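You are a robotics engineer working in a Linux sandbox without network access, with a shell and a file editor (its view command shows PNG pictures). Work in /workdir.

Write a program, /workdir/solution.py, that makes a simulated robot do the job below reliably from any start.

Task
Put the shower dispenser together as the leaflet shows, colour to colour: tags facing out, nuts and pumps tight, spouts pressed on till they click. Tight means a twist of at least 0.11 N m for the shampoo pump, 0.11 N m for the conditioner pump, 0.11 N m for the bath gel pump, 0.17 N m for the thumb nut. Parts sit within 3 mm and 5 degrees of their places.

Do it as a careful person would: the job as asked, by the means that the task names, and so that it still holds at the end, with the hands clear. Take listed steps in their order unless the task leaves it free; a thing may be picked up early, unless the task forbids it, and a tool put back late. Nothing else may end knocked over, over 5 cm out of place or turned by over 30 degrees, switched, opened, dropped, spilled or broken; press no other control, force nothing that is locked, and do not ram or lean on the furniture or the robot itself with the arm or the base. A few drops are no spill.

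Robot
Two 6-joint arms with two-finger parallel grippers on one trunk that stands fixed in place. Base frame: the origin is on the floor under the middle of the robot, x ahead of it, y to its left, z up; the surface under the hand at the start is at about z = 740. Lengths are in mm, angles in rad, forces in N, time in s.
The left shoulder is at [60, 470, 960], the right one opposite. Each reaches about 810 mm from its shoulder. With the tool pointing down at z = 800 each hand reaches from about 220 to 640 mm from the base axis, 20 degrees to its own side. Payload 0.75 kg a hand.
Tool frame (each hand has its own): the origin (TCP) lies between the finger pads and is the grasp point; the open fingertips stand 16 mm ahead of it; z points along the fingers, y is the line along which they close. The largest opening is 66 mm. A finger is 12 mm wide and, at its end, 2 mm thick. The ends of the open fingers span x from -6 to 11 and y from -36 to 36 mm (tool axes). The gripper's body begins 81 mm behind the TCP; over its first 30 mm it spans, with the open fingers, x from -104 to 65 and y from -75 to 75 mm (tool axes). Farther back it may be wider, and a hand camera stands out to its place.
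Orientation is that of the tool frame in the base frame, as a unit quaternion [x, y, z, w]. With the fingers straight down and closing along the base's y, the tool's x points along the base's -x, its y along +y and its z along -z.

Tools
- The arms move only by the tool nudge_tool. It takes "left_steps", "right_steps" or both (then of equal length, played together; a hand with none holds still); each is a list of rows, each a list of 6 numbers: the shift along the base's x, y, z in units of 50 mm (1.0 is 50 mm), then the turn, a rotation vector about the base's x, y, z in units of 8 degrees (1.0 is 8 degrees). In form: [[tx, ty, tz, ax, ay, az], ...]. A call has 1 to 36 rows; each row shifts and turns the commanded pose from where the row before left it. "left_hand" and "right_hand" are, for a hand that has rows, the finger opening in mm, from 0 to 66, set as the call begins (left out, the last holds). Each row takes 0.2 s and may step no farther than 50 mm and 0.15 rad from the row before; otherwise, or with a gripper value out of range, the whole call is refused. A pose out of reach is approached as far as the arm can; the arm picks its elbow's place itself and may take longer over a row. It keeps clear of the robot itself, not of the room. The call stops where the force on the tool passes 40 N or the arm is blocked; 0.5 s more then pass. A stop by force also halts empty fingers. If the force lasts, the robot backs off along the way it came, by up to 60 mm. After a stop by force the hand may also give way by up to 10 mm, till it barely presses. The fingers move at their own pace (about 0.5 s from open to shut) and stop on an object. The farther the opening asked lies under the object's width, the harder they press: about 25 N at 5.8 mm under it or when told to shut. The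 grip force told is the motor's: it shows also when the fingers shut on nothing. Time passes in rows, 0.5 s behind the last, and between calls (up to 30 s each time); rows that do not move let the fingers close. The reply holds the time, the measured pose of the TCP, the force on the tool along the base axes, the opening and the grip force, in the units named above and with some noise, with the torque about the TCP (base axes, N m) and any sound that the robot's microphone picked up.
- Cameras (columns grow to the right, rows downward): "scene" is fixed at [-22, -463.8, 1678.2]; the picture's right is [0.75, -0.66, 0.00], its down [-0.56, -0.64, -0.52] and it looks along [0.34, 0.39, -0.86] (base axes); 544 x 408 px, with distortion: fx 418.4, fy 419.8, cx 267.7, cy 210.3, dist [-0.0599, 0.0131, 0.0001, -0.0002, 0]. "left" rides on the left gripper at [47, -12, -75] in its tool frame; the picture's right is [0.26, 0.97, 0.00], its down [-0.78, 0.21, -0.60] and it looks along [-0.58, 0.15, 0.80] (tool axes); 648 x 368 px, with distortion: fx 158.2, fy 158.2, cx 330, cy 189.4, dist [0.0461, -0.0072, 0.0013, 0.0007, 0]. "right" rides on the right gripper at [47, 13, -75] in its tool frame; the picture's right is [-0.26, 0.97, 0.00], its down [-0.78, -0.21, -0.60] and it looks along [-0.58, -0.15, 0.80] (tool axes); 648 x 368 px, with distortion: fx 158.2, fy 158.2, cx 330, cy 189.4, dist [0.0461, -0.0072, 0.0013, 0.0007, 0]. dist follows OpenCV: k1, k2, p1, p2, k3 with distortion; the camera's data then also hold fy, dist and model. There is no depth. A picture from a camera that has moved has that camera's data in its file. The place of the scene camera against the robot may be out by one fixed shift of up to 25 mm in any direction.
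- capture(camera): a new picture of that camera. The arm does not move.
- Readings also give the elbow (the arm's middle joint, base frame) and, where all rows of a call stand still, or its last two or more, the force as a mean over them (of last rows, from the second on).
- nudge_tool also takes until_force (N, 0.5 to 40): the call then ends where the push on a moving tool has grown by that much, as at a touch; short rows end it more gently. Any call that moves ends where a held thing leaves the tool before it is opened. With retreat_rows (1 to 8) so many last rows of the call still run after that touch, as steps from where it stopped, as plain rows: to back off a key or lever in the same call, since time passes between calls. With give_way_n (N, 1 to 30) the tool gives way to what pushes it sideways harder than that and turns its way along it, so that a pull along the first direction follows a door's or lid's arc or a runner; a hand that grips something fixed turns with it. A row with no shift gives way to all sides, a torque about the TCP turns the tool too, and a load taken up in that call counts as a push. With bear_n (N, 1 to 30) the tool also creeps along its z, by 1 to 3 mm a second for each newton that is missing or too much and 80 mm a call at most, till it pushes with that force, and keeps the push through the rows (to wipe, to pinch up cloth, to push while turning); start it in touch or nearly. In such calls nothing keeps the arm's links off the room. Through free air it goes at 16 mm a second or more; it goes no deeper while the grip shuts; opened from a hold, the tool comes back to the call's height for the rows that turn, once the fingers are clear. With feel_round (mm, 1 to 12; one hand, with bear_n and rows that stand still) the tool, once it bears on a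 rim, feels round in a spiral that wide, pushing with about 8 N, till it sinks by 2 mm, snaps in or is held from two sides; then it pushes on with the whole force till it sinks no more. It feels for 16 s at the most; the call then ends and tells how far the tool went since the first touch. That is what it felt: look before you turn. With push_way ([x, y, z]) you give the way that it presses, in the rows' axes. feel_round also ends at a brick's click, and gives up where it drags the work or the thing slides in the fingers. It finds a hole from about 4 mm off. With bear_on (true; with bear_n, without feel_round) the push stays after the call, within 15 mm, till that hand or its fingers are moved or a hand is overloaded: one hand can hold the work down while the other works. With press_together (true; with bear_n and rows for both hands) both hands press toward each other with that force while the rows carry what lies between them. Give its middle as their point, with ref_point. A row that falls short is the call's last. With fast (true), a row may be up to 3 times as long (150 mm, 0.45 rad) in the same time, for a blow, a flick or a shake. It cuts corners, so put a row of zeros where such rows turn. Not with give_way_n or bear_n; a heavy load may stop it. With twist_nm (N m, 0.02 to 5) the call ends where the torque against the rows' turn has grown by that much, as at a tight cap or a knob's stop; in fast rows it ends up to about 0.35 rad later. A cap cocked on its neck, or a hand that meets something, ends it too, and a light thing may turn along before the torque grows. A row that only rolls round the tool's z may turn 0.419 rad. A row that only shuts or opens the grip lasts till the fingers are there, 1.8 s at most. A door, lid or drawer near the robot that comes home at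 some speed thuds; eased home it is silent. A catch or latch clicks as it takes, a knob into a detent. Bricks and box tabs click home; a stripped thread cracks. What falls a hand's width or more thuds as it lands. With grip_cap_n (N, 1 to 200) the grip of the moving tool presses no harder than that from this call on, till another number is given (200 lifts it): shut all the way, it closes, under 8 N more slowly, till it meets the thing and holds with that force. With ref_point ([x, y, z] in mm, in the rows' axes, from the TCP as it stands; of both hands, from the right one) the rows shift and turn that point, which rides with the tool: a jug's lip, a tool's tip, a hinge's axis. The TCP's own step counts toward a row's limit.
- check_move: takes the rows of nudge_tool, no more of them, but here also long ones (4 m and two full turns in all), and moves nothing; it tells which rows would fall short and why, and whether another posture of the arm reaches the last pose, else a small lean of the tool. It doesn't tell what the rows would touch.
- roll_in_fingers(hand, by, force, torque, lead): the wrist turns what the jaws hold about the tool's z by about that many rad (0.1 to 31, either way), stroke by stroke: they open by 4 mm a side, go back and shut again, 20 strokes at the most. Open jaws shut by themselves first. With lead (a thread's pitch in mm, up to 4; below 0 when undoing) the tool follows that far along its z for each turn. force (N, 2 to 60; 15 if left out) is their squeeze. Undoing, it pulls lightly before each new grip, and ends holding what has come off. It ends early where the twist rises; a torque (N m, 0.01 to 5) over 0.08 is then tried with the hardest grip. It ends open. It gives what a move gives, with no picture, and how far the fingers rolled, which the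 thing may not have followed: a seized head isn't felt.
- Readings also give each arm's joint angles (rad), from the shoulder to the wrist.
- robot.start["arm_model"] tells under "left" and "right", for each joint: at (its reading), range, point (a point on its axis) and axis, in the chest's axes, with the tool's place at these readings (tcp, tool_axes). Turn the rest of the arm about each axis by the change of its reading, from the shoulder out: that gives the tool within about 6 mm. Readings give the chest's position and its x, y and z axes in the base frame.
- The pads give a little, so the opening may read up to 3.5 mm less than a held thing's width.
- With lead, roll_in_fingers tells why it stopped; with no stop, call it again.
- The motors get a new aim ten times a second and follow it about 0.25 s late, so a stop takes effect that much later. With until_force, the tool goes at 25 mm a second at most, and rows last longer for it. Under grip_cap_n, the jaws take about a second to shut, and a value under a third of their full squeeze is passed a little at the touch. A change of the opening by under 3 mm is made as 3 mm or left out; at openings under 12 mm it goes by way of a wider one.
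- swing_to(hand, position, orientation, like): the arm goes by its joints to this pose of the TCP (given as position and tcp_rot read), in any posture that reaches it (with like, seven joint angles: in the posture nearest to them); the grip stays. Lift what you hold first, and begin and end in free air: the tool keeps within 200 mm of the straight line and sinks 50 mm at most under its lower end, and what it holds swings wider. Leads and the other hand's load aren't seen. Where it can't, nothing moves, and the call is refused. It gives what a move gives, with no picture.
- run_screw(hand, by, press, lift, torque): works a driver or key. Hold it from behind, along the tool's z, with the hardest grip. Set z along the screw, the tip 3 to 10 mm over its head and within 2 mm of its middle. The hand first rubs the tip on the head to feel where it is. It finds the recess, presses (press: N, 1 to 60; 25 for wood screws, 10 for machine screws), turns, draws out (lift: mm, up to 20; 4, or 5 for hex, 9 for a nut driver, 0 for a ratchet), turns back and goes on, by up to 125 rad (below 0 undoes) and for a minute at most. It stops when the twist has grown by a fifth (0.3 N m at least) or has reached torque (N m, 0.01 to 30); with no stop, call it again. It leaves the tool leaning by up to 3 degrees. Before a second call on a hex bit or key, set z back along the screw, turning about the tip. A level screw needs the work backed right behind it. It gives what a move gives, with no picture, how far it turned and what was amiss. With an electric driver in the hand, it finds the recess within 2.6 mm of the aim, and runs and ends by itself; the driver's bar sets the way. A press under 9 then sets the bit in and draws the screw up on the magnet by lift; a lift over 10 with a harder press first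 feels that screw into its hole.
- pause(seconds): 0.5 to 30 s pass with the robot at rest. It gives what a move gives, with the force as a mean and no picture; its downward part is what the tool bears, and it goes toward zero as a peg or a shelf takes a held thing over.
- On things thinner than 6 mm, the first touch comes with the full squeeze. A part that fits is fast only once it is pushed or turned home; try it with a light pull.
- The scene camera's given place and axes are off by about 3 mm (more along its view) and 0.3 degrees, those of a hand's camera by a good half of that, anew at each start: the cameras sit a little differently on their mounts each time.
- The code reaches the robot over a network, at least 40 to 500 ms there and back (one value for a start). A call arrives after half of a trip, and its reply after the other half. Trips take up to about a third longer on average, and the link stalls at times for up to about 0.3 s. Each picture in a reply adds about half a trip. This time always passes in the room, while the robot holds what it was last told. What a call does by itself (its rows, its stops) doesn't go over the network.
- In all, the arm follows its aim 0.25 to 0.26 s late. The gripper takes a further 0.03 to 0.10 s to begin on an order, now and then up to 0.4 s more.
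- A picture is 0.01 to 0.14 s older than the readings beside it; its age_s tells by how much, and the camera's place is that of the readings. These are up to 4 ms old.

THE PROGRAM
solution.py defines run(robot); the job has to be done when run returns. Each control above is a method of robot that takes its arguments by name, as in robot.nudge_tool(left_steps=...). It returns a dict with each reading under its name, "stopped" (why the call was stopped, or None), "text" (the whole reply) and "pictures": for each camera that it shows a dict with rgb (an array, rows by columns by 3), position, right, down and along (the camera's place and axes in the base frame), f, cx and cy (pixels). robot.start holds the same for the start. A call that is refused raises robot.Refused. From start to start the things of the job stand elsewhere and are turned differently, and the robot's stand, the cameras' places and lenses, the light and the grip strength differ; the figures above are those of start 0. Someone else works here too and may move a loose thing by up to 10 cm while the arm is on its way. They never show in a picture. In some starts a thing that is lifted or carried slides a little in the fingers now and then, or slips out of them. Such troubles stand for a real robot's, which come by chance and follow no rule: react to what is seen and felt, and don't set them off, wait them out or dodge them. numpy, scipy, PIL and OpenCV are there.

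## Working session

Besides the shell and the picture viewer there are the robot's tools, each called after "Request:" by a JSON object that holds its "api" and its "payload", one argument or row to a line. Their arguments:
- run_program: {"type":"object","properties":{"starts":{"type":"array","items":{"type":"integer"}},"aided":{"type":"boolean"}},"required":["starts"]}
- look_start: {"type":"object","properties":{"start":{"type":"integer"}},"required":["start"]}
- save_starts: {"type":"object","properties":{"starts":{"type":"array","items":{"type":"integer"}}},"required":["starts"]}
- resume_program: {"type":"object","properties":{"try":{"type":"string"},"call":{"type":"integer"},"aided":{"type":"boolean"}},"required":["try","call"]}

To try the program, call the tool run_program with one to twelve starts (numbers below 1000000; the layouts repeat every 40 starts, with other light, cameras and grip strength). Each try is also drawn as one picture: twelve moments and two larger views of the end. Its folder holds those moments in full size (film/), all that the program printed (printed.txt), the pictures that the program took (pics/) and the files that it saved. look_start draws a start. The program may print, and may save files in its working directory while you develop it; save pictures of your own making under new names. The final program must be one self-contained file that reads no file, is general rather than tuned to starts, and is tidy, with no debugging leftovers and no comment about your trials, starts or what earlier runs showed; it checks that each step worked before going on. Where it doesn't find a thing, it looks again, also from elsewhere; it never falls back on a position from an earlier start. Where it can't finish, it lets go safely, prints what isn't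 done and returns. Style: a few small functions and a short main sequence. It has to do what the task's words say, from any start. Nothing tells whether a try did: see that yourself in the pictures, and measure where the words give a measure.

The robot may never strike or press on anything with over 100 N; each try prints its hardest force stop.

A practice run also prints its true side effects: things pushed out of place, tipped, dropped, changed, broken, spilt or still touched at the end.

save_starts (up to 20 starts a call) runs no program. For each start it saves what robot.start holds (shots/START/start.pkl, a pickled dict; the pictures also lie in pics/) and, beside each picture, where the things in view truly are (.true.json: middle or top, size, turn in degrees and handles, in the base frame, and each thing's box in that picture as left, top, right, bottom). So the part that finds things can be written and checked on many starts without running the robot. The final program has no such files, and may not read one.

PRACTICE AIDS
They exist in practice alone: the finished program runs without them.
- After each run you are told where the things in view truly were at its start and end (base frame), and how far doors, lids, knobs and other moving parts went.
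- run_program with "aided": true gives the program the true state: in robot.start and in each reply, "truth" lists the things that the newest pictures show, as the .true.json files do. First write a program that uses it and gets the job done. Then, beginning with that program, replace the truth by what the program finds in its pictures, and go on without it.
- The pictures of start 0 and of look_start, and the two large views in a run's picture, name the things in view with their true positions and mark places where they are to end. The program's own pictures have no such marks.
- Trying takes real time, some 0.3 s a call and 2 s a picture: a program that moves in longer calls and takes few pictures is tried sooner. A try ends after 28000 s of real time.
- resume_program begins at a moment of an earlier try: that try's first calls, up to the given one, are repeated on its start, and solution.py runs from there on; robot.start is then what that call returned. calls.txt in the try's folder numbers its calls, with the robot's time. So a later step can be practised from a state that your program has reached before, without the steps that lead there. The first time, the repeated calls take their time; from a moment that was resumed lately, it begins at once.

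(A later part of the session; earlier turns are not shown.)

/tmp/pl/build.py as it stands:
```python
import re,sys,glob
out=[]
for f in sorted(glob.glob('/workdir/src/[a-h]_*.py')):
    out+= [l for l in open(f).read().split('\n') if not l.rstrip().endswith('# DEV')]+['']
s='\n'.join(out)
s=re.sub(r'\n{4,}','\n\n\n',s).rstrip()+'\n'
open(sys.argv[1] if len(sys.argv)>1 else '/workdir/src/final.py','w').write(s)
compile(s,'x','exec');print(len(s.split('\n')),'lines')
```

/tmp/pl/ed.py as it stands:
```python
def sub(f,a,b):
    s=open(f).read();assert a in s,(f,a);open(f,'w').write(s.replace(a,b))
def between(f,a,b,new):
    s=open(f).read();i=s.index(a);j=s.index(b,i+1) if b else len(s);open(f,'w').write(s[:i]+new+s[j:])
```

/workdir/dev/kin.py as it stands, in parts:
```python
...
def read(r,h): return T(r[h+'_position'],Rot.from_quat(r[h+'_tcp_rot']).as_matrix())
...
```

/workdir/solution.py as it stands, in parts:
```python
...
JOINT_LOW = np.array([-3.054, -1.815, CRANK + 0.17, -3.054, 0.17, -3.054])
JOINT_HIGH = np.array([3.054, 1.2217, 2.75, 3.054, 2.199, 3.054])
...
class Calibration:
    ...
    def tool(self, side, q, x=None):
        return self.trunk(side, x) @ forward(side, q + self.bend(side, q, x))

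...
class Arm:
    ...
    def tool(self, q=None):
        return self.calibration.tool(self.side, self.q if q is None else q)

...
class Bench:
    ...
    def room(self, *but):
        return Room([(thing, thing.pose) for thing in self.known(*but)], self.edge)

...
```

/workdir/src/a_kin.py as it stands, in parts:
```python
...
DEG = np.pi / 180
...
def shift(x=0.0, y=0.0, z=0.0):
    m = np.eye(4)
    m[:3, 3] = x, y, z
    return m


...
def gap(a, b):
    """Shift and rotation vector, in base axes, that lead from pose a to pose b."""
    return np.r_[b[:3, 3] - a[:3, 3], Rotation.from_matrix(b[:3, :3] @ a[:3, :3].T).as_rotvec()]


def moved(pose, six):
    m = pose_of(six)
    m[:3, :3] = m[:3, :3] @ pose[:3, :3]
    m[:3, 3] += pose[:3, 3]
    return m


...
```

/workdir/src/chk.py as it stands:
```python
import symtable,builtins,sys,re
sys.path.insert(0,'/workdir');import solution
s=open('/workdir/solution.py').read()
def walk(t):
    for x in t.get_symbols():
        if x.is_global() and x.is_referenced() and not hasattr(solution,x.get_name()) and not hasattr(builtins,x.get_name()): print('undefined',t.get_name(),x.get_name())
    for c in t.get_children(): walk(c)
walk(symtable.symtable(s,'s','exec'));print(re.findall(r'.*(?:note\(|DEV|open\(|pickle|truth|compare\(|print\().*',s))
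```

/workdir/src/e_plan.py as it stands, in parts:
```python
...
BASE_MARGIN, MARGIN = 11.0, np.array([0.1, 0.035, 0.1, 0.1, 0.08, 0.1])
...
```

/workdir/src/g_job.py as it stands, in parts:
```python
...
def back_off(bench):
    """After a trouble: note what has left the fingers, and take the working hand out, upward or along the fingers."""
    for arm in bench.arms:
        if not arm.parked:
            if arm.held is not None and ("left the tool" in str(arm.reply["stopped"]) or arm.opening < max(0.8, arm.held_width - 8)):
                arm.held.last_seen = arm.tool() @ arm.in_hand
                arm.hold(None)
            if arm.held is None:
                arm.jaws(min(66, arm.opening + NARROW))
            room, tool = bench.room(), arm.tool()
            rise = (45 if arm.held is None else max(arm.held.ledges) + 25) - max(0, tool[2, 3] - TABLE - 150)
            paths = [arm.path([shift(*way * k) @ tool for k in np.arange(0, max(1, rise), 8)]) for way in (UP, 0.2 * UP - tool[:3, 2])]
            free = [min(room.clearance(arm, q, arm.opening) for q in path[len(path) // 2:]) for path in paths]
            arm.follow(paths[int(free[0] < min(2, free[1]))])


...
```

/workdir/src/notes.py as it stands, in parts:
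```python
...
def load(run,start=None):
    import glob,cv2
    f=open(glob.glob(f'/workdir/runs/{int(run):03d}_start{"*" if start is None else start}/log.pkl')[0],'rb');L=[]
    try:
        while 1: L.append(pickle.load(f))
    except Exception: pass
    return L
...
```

```bash
cd /workdir/runs; sed -n 345,392p 060_start337/calls.txt; cat 060_start336/printed.txt 060_start340/printed.txt | cut -c1-160; cd ../src; sed -n 95,147p a_kin.py; grep -n "MARGIN" e_plan.py | head -3; cat notes.py | head -63
```

```text
345 615.8 s nudge_tool
346 617.2 s nudge_tool
347 618.4 s nudge_tool
348 619.6 s nudge_tool
349 620.8 s nudge_tool
350 622.0 s nudge_tool
351 622.1 s capture
352 624.0 s nudge_tool
353 625.4 s nudge_tool
354 625.5 s capture
355 633.7 s nudge_tool
356 636.8 s nudge_tool
357 636.9 s capture
358 638.0 s nudge_tool
359 639.2 s nudge_tool
360 640.4 s nudge_tool
361 642.0 s nudge_tool
362 642.1 s capture
363 649.2 s nudge_tool
364 649.3 s capture
365 652.9 s nudge_tool
366 653.9 s nudge_tool
367 654.9 s nudge_tool
368 655.9 s nudge_tool
369 656.9 s nudge_tool
370 658.3 s nudge_tool
371 659.5 s nudge_tool
372 660.7 s nudge_tool
373 661.7 s nudge_tool
374 662.7 s nudge_tool
375 663.7 s nudge_tool
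376 664.7 s nudge_tool
377 665.7 s nudge_tool
378 667.1 s nudge_tool
379 668.3 s nudge_tool
380 675.3 s nudge_tool
381 676.5 s nudge_tool
382 683.5 s nudge_tool
383 684.8 s nudge_tool
384 688.0 s nudge_tool
385 688.8 s nudge_tool
386 690.4 s nudge_tool
387 714.7 s nudge_tool
388 716.3 s nudge_tool
389 734.4 s nudge_tool
390 735.9 s nudge_tool
391 737.3 s nudge_tool
392 738.9 s nudge_tool
Trouble: the left arm fell short.
Trouble: the left arm fell short.
Trouble: the left arm fell short.
Trouble: the conditioner spout does not stay where it is seen.
Trouble: the right arm was stopped: stopped in row 5 (right hand): the held thing left the tool; the commanded pose is now the measured one.
Trouble: the bath gel spout does not click.
Trouble: the right arm finds no clear way.
Trouble: the bath gel spout does not go in.
Trouble: the right arm fell short.
Trouble: the right arm finds no clear way.
Not done: the bath gel spout looks 12 degrees askew.
    """Fingers down, the camera looking toward `yaw`, the fingers leaning out toward `way`."""
    way = yaw if way is None else way
    return turn(2, way) @ turn(1, -lean) @ turn(2, yaw - way) @ turn(1, np.pi)


# ---------------------------------------------------------------- arm kinematics

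SHOULDER = {"left": np.array([60.0, 470.0, 960.0]), "right": np.array([60.0, -470.0, 960.0])}
UPPER, CRANK, FOREARM, HAND = np.hypot(59.55, 300), np.arctan2(59.55, 300), 300.0, 199.8
JOINT_LOW = np.array([-3.054, -1.815, CRANK + 0.17, -3.054, 0.17, -3.054])
JOINT_HIGH = np.array([3.054, 1.2217, 2.75, 3.054, 2.199, 3.054])
JOINT_AXIS = (2, 1, 1, 2, 1, 2)
LINK = (np.eye(4), np.eye(4), shift(59.55, 0, 300), shift(z=FOREARM), np.eye(4), np.eye(4))


def frames(side, q):
    """The frame behind each of the six joints, then that of the tool."""
    out = [shift(*SHOULDER[side])]
    for link, axis, angle in zip(LINK, JOINT_AXIS, q):
        out.append(out[-1] @ link @ turn(axis, angle))
    return np.array(out[1:] + [out[-1] @ shift(z=HAND)])


def forward(side, q):
    return frames(side, q)[-1]


def inverse(side, tool):
    """Joint angles, elbow up, for a tool pose; None where it is too far."""
    wrist = tool[:3, 3] - tool[:3, 2] * HAND - SHOULDER[side]
    cos = (wrist @ wrist - UPPER ** 2 - FOREARM ** 2) / (2 * UPPER * FOREARM)
    if abs(cos) > 1:
        return None
    bend = np.arccos(cos)
    swing = np.arctan2(wrist[1], wrist[0])
    rise = np.arctan2(norm(wrist[:2]), wrist[2]) - np.arctan2(FOREARM * np.sin(bend), UPPER + FOREARM * cos)
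    w = (turn(2, swing) @ turn(1, rise + bend)).T @ tool
    return np.array([swing, rise - CRANK, bend + CRANK, np.arctan2(w[1, 2], w[0, 2]),
                     np.arccos(np.clip(w[2, 2], -1, 1)), np.arctan2(w[2, 1], -w[2, 0])])


def jacobian(side, q):
    f = frames(side, q)
    axes = f[range(6), :3, JOINT_AXIS]
    return np.r_[np.cross(axes, f[6, :3, 3] - f[:6, :3, 3]).T, axes.T]


def weight_torque(q):
    """About what the arm's own weight puts on each joint (N m)."""
    sin, cos = np.sin([q[1] + q[2], q[3], q[4]]), np.cos([q[1] + q[2], q[3], q[4]])
    elbow = 3.75 * sin[0] + 0.9 * (sin[0] * cos[2] + cos[0] * cos[1] * sin[2])
    return np.array([0, elbow + 6.12 * np.sin(q[1] + CRANK), elbow, -0.9 * sin[0] * sin[1] * sin[2],
                     0.9 * (cos[0] * sin[2] + sin[0] * cos[1] * cos[2]), 0])
8:BASE_MARGIN, MARGIN = 11.0, np.array([0.1, 0.035, 0.1, 0.1, 0.08, 0.1])
70:            if norm(over, axis=1).min() < BASE_MARGIN:
90:                path.append(arm.joints(shift(*offset) @ tool, MARGIN))
import numpy as np,time
np.set_printoptions(precision=2,suppress=True,linewidth=200)
STATE=dict(f=None,t=0,n=0,pic=-1)
def note(*a):
    s=' '.join(f'{x:.2f}' if isinstance(x,(float,np.floating)) else str(x) for x in a)
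    if STATE['f']: print(f"[{STATE['n']} t{STATE['t']:.0f} p{STATE['pic']}]",s,file=STATE['f'],flush=True)
    else: print(s)
import pickle
class Logged:
    """wraps the robot; every call and its reply go to log.pkl"""
    def __init__(s,robot):
        s._r=robot;s.start=robot.start;s.Refused=robot.Refused;s.f=open('log.pkl','wb');STATE['f']=open('notes.txt','w');s.truth={}
        s._keep('start',{},robot.start)
    def _keep(s,name,kw,r):
        import cv2
        STATE['t']=r.get('time',STATE['t'])
        if name=='capture': STATE['pic']+=1
        out={k:v for k,v in r.items() if k not in('pictures','arm_model')}
        if name=='capture': out['pictures']={c:{**p,'rgb':cv2.imencode('.png',p['rgb'],[cv2.IMWRITE_PNG_COMPRESSION,1])[1]} for c,p in r['pictures'].items()}
        pickle.dump(dict(name=name,kw=kw,r=out,n=STATE['n'],extra=STATE.pop('extra',None)),s.f);s.f.flush()
        s.last=r
    def __getattr__(s,name):
        def call(**kw):
            r=getattr(s._r,name)(**kw);STATE['n']+=1;s._keep(name,kw,r);return r
        return call
def load(run,start=None):
    import glob,cv2
    f=open(glob.glob(f'/workdir/runs/{int(run):03d}_start{"*" if start is None else start}/log.pkl')[0],'rb');L=[]
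    try:
        while 1: L.append(pickle.load(f))
    except Exception: pass
    return L
def pics(L):
    out=[];r=None
    for l in L:
        if 'time' in l['r'] and 'left_position' in l['r']: r=l['r']
        if l['name']=='capture': c=l['kw']['camera'];out.append(dict(cam=c,raw=l['r']['pictures'][c],r=r,truth=l['r'].get('truth'),n=l['n'],extra=l['extra']))
    return out
def pic(s):
    import cv2
    return {**s['raw'],'rgb':cv2.imdecode(s['raw']['rgb'],1)}
OFF={'holder':(0,0,69),'refill':(0,0,69),'tag':(0,0,17),'plate':(0,0,3),'nut':(0,0,6),'pump':(0,0,-37),'spout':(0,-13,10)}
def compare(bench,thing,pose):
    """truth minus estimate, in the holder's frame"""
    from a_kin import apply,on_table,inv,DEG,yaw_of
    T=bench.robot.last.get('truth');T=T['things'] if isinstance(T,dict) else (T or [])
    for t in T:
        if t['name']=='dispenser holder': STATE['H']=on_table(*t['centre'][:2],t['yaw']*DEG)
    c=[t for t in T if t['name']==thing.name]
    if not c or 'H' not in STATE: return ''
    L=inv(bench.calibration.holder())@pose;e=apply(L,OFF[thing.name.split()[-1]]);t=min(c,key=lambda t:np.linalg.norm(apply(inv(STATE['H']),t['centre'])-e))
    return f"TRUE {(apply(inv(STATE['H']),t['centre'])-e).round(1)} yaw {(t['yaw']-(yaw_of(STATE['H'])+yaw_of(L))/DEG+180)%360-180:.0f} tilt {t['tilt']}"
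def checkpoint(bench,part):
    r=bench.robot;bench.robot=None
    for a in bench.arms: a.robot=None
    pickle.dump((bench,STATE.get('H')),open(f"{'ck' if part else 'tk'}_{STATE['n']}.pkl",'wb'));bench.robot=r
    for a in bench.arms: a.robot=r
    if part: note('=====',part.name,'real',round(time.time()-T0))
T0=time.time()
def where(robot,name):
    from a_kin import apply,inv
    T=robot.last.get('truth');T=T['things'] if isinstance(T,dict) else (T or [])
    return ' '.join(f"<{apply(inv(STATE['H']),t['centre']).round()} t{t['tilt']}>" for t in T if t['name']==name)
```

```bash
cd /workdir/runs; ls */log.pkl | wc -l; timeout 25 sh -c 'ls -r */log.pkl | head -90 | xargs -P 8 -n 1 grep -a -c -H "hand out of reach"' | grep -v ":0" | sort > /tmp/oor.txt; cat /tmp/oor.txt; cd ../src; cat > t_oor.py <<'E'
import notes,sys,numpy as np
for l in open('/tmp/oor.txt').read().split()[-5:]:
    d=l.split('/')[0];L=notes.load(int(d[:3]),d.split('start')[1])
    for i,e in enumerate(L):
        ks=[k for k in e['r'] if 'out of reach' in k]
        if ks:
            side=ks[0].split()[0]
            print(d,e['n'],ks,[e['r'][k] for k in ks],e['r']['stopped'],len(e['kw'].get(side+'_steps',[])),e['r'][side+'_joint angles'])
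E
timeout 40 python3 t_oor.py | cut -c1-520 | head -20
```

```text
178
045_start103/log.pkl:40
045_start103 90 ['right hand out of reach, approached as far as the arm can'] ["row 10 (row 10: the arm would meet the robot's body; short by 3.0 mm and 0.052 rad)"] None 14 [1.288, 0.347, 0.0, 2.014, -0.258, 0.724, -1.684]
045_start103 91 ['right hand out of reach, approached as far as the arm can'] ["row 1 (row 1: the arm would meet the robot's body; short by 4.0 mm and 0.087 rad)"] None 6 [1.283, 0.349, 0.0, 2.014, -0.234, 0.726, -1.709]
045_start103 92 ['right hand out of reach, approached as far as the arm can'] ["row 3 (row 3: the arm would meet the robot's body; short by 2.0 mm and 0.07 rad)"] None 7 [1.171, 0.391, 0.0, 1.96, 0.094, 0.846, -2.049]
045_start103 93 ['right hand out of reach, approached as far as the arm can'] ["row 3 (row 3: the arm would meet the robot's body; short by 5.0 mm and 0.105 rad)"] None 12 [1.072, 0.443, 0.0, 1.897, 0.312, 1.038, -2.243]
045_start103 94 ['right hand out of reach, approached as far as the arm can'] ["row 1 (row 1: the arm would meet the robot's body; short by 9.0 mm and 0.14 rad)"] None 16 [1.072, 0.443, 0.0, 1.895, 0.314, 1.04, -2.243]
045_start103 95 ['right hand out of reach, approached as far as the arm can'] ["row 1 (row 1: the arm would meet the robot's body; short by 11.0 mm and 0.122 rad)"] None 36 [1.072, 0.445, 0.0, 1.895, 0.314, 1.04, -2.243]
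045_start103 96 ['right hand out of reach, approached as far as the arm can'] ["row 20 (row 20: the arm would meet the robot's body; short by 16.0 mm and 0.035 rad)"] None 36 [1.082, 0.445, 0.0, 1.895, 0.304, 1.009, -2.241]
045_start103 97 ['right hand out of reach, approached as far as the arm can'] ["row 3 (row 3: the arm would meet the robot's body; short by 6.0 mm and 0.017 rad)"] None 20 [1.082, 0.445, 0.0, 1.895, 0.304, 1.009, -2.241]
045_start103 104 ['right hand out of reach, approached as far as the arm can'] ["row 4 (row 4: the arm would meet the robot's body; short by 10.0 mm and 0.07 rad)"] None 36 [1.084, 0.403, 0.0, 1.902, 0.309, 1.023, -2.218]
045_start103 119 ['right hand out of reach, approached as far as the arm can'] ['row 4 (row 4: joint 5 at its end (1 is at the shoulder); short by 10.0 mm and 0.105 rad)'] None 36 [0.939, 0.431, 0.0, 0.754, 0.19, 2.187, -1.864]
045_start103 121 ['right hand out of reach, approached as far as the arm can'] ['row 17 (row 17: joint 5 at its end (1 is at the shoulder); short by 4.0 mm and 0.035 rad)'] None 36 [1.018, 0.377, 0.0, 0.827, 0.204, 2.189, -1.888]
045_start103 122 ['right hand out of reach, approached as far as the arm can'] ['row 1 (row 1: joint 5 at its end (1 is at the shoulder); short by 14.0 mm and 0.105 rad)'] None 3 [1.011, 0.377, 0.0, 0.862, 0.222, 2.19, -1.895]
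045_start103 123 ['right hand out of reach, approached as far as the arm can'] ['row 1 (row 1: joint 5 at its end (1 is at the shoulder); short by 8.0 mm and 0.122 rad)'] None 36 [1.004, 0.377, 0.0, 0.873, 0.232, 2.19, -1.895]
045_start103 127 ['right hand out of reach, approached as far as the arm can'] ['row 1 (row 1: joint 5 at its end (1 is at the shoulder); short by 4.0 mm and 0.105 rad)'] None 31 [1.168, 0.389, 0.0, 0.721, -0.033, 2.192, -2.157]
045_start103 128 ['right hand out of reach, approached as far as the arm can'] ['row 1 (row 1: joint 5 at its end (1 is at the shoulder); short by 12.0 mm and 0.087 rad)'] None 36 [1.164, 0.389, 0.0, 0.719, -0.019, 2.19, -2.194]
045_start103 129 ['right hand out of reach, approached as far as the arm can'] ['row 19 (row 19: joint 6 at its end (1 is at the shoulder); short by 4.0 mm and 0.035 rad)'] None 36 [1.04, 0.421, 0.0, 1.473, 0.122, 1.731, -3.056]
045_start103 130 ['right hand out of reach, approached as far as the arm can'] ['row 1 (row 1: joint 6 at its end (1 is at the shoulder); short by 6.0 mm and 0.052 rad)'] None 16 [1.04, 0.422, 0.0, 1.473, 0.124, 1.731, -3.06]
045_start103 131 ['right hand out of reach, approached as far as the arm can'] ['row 13 (row 13: joint 5 at its end (1 is at the shoulder); short by 6.0 mm and 0.105 rad)'] None 36 [1.353, 0.534, 0.0, 1.339, -0.222, 2.189, -1.232]
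045_start103 139 ['right hand out of reach, approached as far as the arm can'] ['row 8 (row 8: joint 5 at its end (1 is at the shoulder); short by 15.0 mm and 0.07 rad)'] None 15 [1.185, 0.668, 0.0, 0.684, 0.454, 2.19, -1.087]
045_start103 140 ['right hand out of reach, approached as far as the arm can'] ['row 1 (row 1: joint 5 at its end (1 is at the shoulder); short by 28.0 mm and 0.122 rad)'] None 11 [1.185, 0.67, 0.0, 0.679, 0.461, 2.19, -1.075]
```

```bash
cd /workdir/src; cat > t_oor2.py <<'E'
import notes,sys,numpy as np
from a_kin import *
L=notes.load(45,103);side='right'
def read(r):
    p=shift(*r[side+'_position']);p[:3,:3]=Rotation.from_quat(r[side+'_tcp_rot']).as_matrix();return p
c=read(L[0]['r'])
for e in L[1:150]:
    rows=e['kw'].get(side+'_steps')
    if not rows: continue
    for row in rows: c=moved(c,np.array(row)*[50,50,50,8*DEG,8*DEG,8*DEG])
    ks=[k for k in e['r'] if 'out of reach' in k]
    if e['n']>84: print(e['n'],len(rows),(gap(read(e['r']),c)/[1,1,1,DEG,DEG,DEG]).round(1),str(e['r']['stopped'])[:30],[e['r'][k][:110] for k in ks])
    if e['r']['stopped']: c=read(e['r'])
print([e['r']['text'] for e in L if e['n']==90][0][:900])
E
python3 t_oor2.py | cut -c1-260
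```

```text
85 2 [ 6.   5.3 10.7  0.7 -0.5 -0.3] None []
86 5 [ 5.9  8.2 24.6  2.2 -1.4  0.1] None []
88 32 [-0.1 -0.6 -8.9  1.  -0.6 -0. ] None []
90 14 [ -2.1  -4.3 -21.   -0.6 -19.    0.2] None ["row 10 (row 10: the arm would meet the robot's body; short by 3.0 mm and 0.052 rad)"]
91 6 [ -4.7  -8.2 -33.1  -2.  -21.7   1.6] None ["row 1 (row 1: the arm would meet the robot's body; short by 4.0 mm and 0.087 rad)"]
92 7 [ -2.1  -1.2 -34.8  -0.  -37.8   4.1] None ["row 3 (row 3: the arm would meet the robot's body; short by 2.0 mm and 0.07 rad)"]
93 12 [ -3.5  10.5 -42.2   3.9 -54.1   8.9] None ["row 3 (row 3: the arm would meet the robot's body; short by 5.0 mm and 0.105 rad)"]
94 16 [-19.8  19.3 -38.6   8.9 -55.5  11.6] None ["row 1 (row 1: the arm would meet the robot's body; short by 9.0 mm and 0.14 rad)"]
95 36 [-22.9 -19.5 -32.   -3.1 -31.8   7.5] None ["row 1 (row 1: the arm would meet the robot's body; short by 11.0 mm and 0.122 rad)"]
96 36 [-30.1   1.1 -40.6   5.5 -46.9  11.3] None ["row 20 (row 20: the arm would meet the robot's body; short by 16.0 mm and 0.035 rad)"]
97 20 [-39.4  20.6 -41.8  12.5 -54.1  13.4] None ["row 3 (row 3: the arm would meet the robot's body; short by 6.0 mm and 0.017 rad)"]
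98 36 [-34.9  19.8 -44.    9.9 -52.3  23.1] None []
99 36 [-38.7  22.7 -36.   12.2 -53.8  16.8] None []
100 17 [-39.3  22.4 -35.3  13.2 -54.4  13.8] None []
101 36 [-37.8  21.  -38.8  10.1 -51.9  23.3] None []
102 36 [-38.7  22.7 -37.2  12.1 -53.4  17. ] None []
103 18 [-38.2  21.3 -36.3  13.5 -54.3  13.5] None []
104 36 [-49.7  17.8 -55.4   8.7 -49.3   3.6] None ["row 4 (row 4: the arm would meet the robot's body; short by 10.0 mm and 0.07 rad)"]
105 8 [-50.7  16.3 -57.3  18.5 -45.8   9.7] None []
106 36 [-53.4  16.3 -52.7  14.4 -46.4  15.2] None []
107 36 [-53.2  17.4 -56.2  15.5 -47.9   7.2] None []
108 4 [-53.5  17.2 -56.6  15.7 -48.    6.2] None []
109 36 [-52.5  19.7 -54.1  10.3 -49.6   6. ] None []
110 5 [-50.4  17.4 -64.2  15.7 -46.2   9.6] None []
111 36 [-54.3  14.1 -53.3  10.9 -48.1  13.3] None []
112 32 [-53.9  14.6 -57.3  13.1 -48.3   6.3] None []
113 36 [-53.   16.3 -57.7   4.8 -50.1   4.5] None []
114 5 [-51.9  15.4 -65.1  12.2 -47.3   9.6] None []
115 36 [-56.   12.  -55.2   5.5 -49.4  10.7] None []
116 24 [-56.   11.6 -55.7   8.5 -49.8   4.2] None []
117 36 [-57.7   9.9 -55.7   2.8 -49.7   2.2] None []
118 9 [-51.   13.3 -66.6   6.9 -48.3   8.7] None []
119 36 [-70.9  18.3 -39.1   2.6 -57.3  10.1] None ['row 4 (row 4: joint 5 at its end (1 is at the shoulder); short by 10.0 mm and 0.105 rad)']
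120 17 [-74.5  13.4 -27.8   7.4 -58.7   7.4] None []
121 36 [-64.6  31.2 -31.   10.2 -61.1   8.7] None ['row 17 (row 17: joint 5 at its end (1 is at the shoulder); short by 4.0 mm and 0.035 rad)']
122 3 [-67.   20.7 -38.1   9.  -56.   11.5] None ['row 1 (row 1: joint 5 at its end (1 is at the shoulder); short by 14.0 mm and 0.105 rad)']
123 36 [-26.5   4.9 -29.   -6.3 -39.7  -7.3] None ['row 1 (row 1: joint 5 at its end (1 is at the shoulder); short by 8.0 mm and 0.122 rad)']
124 36 [-28.4   1.8 -18.    7.1 -39.9 -11.1] None []
125 20 [-27.1   0.9 -18.   14.  -37.7 -12.3] None []
126 4 [-22.6   7.1 -27.6   7.7 -37.7  -9. ] None []
127 31 [ 121.    -4.4 -377.1   35.6   38.7  153.8] None ['row 1 (row 1: joint 5 at its end (1 is at the shoulder); short by 4.0 mm and 0.105 rad)']
128 36 [  47.4  -27.1 -154.7    3.6   -5.    21.6] None ['row 1 (row 1: joint 5 at its end (1 is at the shoulder); short by 12.0 mm and 0.087 rad)']
129 36 [  72.   -37.  -254.2   36.7   29.3   55.9] None ['row 19 (row 19: joint 6 at its end (1 is at the shoulder); short by 4.0 mm and 0.035 rad)']
130 16 [ 121.6  -85.7 -345.1   40.    55.5   92.3] None ['row 1 (row 1: joint 6 at its end (1 is at the shoulder); short by 6.0 mm and 0.052 rad)']
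131 36 [  61.7 -145.1 -324.5    3.3   70.4   26.2] None ['row 13 (row 13: joint 5 at its end (1 is at the shoulder); short by 6.0 mm and 0.105 rad)']
132 36 [  64.4 -145.  -324.6    0.1   59.7   46.2] None []
133 36 [  62.7 -146.3 -310.8   17.1   47.5   56.5] None []
134 36 [  62.8 -146.6 -316.3   23.3   36.    62.4] None []
135 36 [  62.4 -148.8 -327.4   32.4   26.    63.4] None []
136 36 [  62.6 -152.7 -358.    50.3   30.5   71.5] None []
137 36 [  60.3 -157.7 -394.    69.6   35.6   79.4] None []
138 5 [  60.1 -158.2 -398.    71.7   36.1   80.2] None []
139 15 [  33.   -84.3 -209.4   39.5   16.6   44.5] None ['row 8 (row 8: joint 5 at its end (1 is at the shoulder); short by 15.0 mm and 0.07 rad)']
140 11 [ 0.8 -4.8  5.3  2.3 -2.   0.7] None ['row 1 (row 1: joint 5 at its end (1 is at the shoulder); short by 28.0 mm and 0.122 rad)']
141 23 [ 2.7 -3.8 10.2 -0.1  0.1  0.6] None []
143 12 [ 3.6 -6.7  6.5  0.1 -2.2  1. ] None []
145 8 [ 4.4 -1.9  2.5  0.9 -2.5  1. ] None []
147 14 [ 1.9 -5.5  8.8 -0.4 -0.7  0.6] None []
149 6 [ 4.5 -4.7  1.9 -1.5 -0.5  0.8] None []
time: 168.4
left_position: [265.6, 499.9, 1088.7]
left_tcp_rot: [0.248, 0.969, 0.002, -0.001]
left_wrist_force: [2.0, 0.7, 0.9]
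left_moment: [0.02, 0.0, 0.01]
left_gripper_width: 15.4
left_grasp_force: 0.0
left_joint angles: [-0.14, -0.496, 0.0, 1.944, -0.005, 1.693, -0.641]
left_elbow: [-28.9, 457.1, 1252.0]
right_position: [199.7, -111.0, 812.6]
right_tcp_rot: [0.996, 0.009, 0.091, -0.01]
right_wrist_force: [0.6, 1.2, 1.9]
right_moment: [-0.05, 0.03, -0.03]
right_gripper_width: 48.7
right_grasp_force: 32.9
right_joint angles: [1.288, 0.347, 0.0, 2.014, -0.258, 0.724, -1.684]
right_elbow: [104.0, -318.0, 1222.0]
right hand out of reach, approached as far as the arm can: row 10 (row 10: the arm would meet the robot's body; short by 3.0 mm and 0.052 rad)
right joints allow a turn about the tool's z of: [0.0, 0.0]
chest position: [0.1, 0.1, 960.1]
chest axes: [[1.0, 0.0, 0.0], [0.0, 1.0, 0
```

```bash
cd /workdir/src; cat > e.py <<'E'
from ed import *
sub('e_plan.py','np.array([0.1, 0.035, 0.1, 0.1, 0.08, 0.1])','np.array([0.1, 0.035, 0.1, 0.1, 0.08, 0.22])')
sub('g_job.py','room, tool = bench.room(), arm.tool()\n','room, tool = bench.room(), arm.tool(np.clip(arm.q, JOINT_LOW + 0.45 * MARGIN, JOINT_HIGH - 0.45 * MARGIN))\n')
E
python3 e.py; python3 build.py /workdir/solution.py; python3 chk.py; cp /workdir/solution.py ../old/solution_v61.py; cd ..; diff old/solution_v60.py solution.py; python3 -c "import solution"; grep -n "DEV\|note(\|open(\|pickle" solution.py | head
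```

```text
2467 lines
undefined top self
undefined top pose
['        print(f"Not done: the {spout.name} looks {abs(angle) / DEG:.0f} degrees askew.")', '            print(f"Trouble: {trouble}.")', '        print(f"Stopped: {trouble}. Not done:", ", ".join(part.name for part in chain(*bench.steps) if not part.done))', '            print(f"Not tidied up: {trouble}.")']
316c316
<         self.turned, self.missed, self.done = 0.0, 0, False
---
>         self.turned, self.raised, self.missed, self.done = 0.0, 0.0, 0, False
1142c1142
< BASE_MARGIN, MARGIN = 11.0, np.array([0.1, 0.035, 0.1, 0.1, 0.08, 0.1])
---
> BASE_MARGIN, MARGIN = 11.0, np.array([0.1, 0.035, 0.1, 0.1, 0.08, 0.22])
1823c1823
< def watch_stand(bench, spot):
---
> def watch_stand(bench, spot, reach=170):
1826c1826
<     if old is not None and norm(gap(old, spot)[:2]) < 170:
---
>     if old is not None and norm(gap(old, spot)[:2]) < reach:
1829c1829
<             find_things(bench, pictures, [stand], around(old, 80))
---
>             find_things(bench, pictures, [stand], around(old, 150))
2094,2096c2094,2097
< def release(arm):
<     thing, rise = arm.held, way_up(arm.held, arm.tool() @ arm.in_hand, inv(arm.in_hand))
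<     thing.pose = arm.tool() @ arm.in_hand
---
> def release(arm, way=None):
>     """Let go of the held thing and leave it by some way, else straight up."""
>     thing, pose = arm.held, arm.tool() @ arm.in_hand
>     thing.pose, rise = pose, way_up(thing, pose, inv(arm.in_hand)) if way is None else way
2117c2118
<     part.seat, part.turned = seat, 0.0
---
>     part.seat, part.turned, part.raised = seat, 0.0, 0.0
2142c2143
<     """Turn a spout that has ended askew to the front. Against its pump's thread only the play of the refill may be used."""
---
>     """Turn a spout that has ended askew to the front, by small steps, so that its pump stays tight."""
2144,2145c2145,2148
<     if abs(angle) > 4.2 * DEG:
<         adjust(bench, spout, turn(2, np.clip(-0.65 * angle, -7 * DEG, 3.5 * DEG)))
---
>     for play in np.arange(4) * 1.5 * DEG:
>         if abs(angle) < 4.2 * DEG:
>             return
>         adjust(bench, spout, turn(2, -np.sign(angle) * min(9 * DEG, 0.65 * abs(angle) + play)))
2167c2170,2171
<         if part.missed % 2 == 0:
---
>         part.raised = np.clip(part.raised + 1.5 * np.sign(arm.opening + 1 - part.hold[1]), -1.5, 3)
>         if part.missed % (2 if part.turned < 0.4 * part.whole_turn() else 6) == 0:
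2187a2192
>     grip = shift(z=part.raised) @ grip
2273d2277
<     release(arm)
2274a2279
>         release(arm)
2276a2282,2284
>     else:
>         release(arm, hold.way)
>         watch_stand(bench, thing.pose)
2367c2375
<             room, tool = bench.room(), arm.tool()
---
>             room, tool = bench.room(), arm.tool(np.clip(arm.q, JOINT_LOW + 0.45 * MARGIN, JOINT_HIGH - 0.45 * MARGIN))
2379c2387
<     if isinstance(bench.trouble, Moved):
---
>     if isinstance(bench.trouble, Moved) or knocks and bench.holder.seat is not None:
2382c2390
<         watch_stand(bench, spot)
---
>         watch_stand(bench, spot, 300)
```

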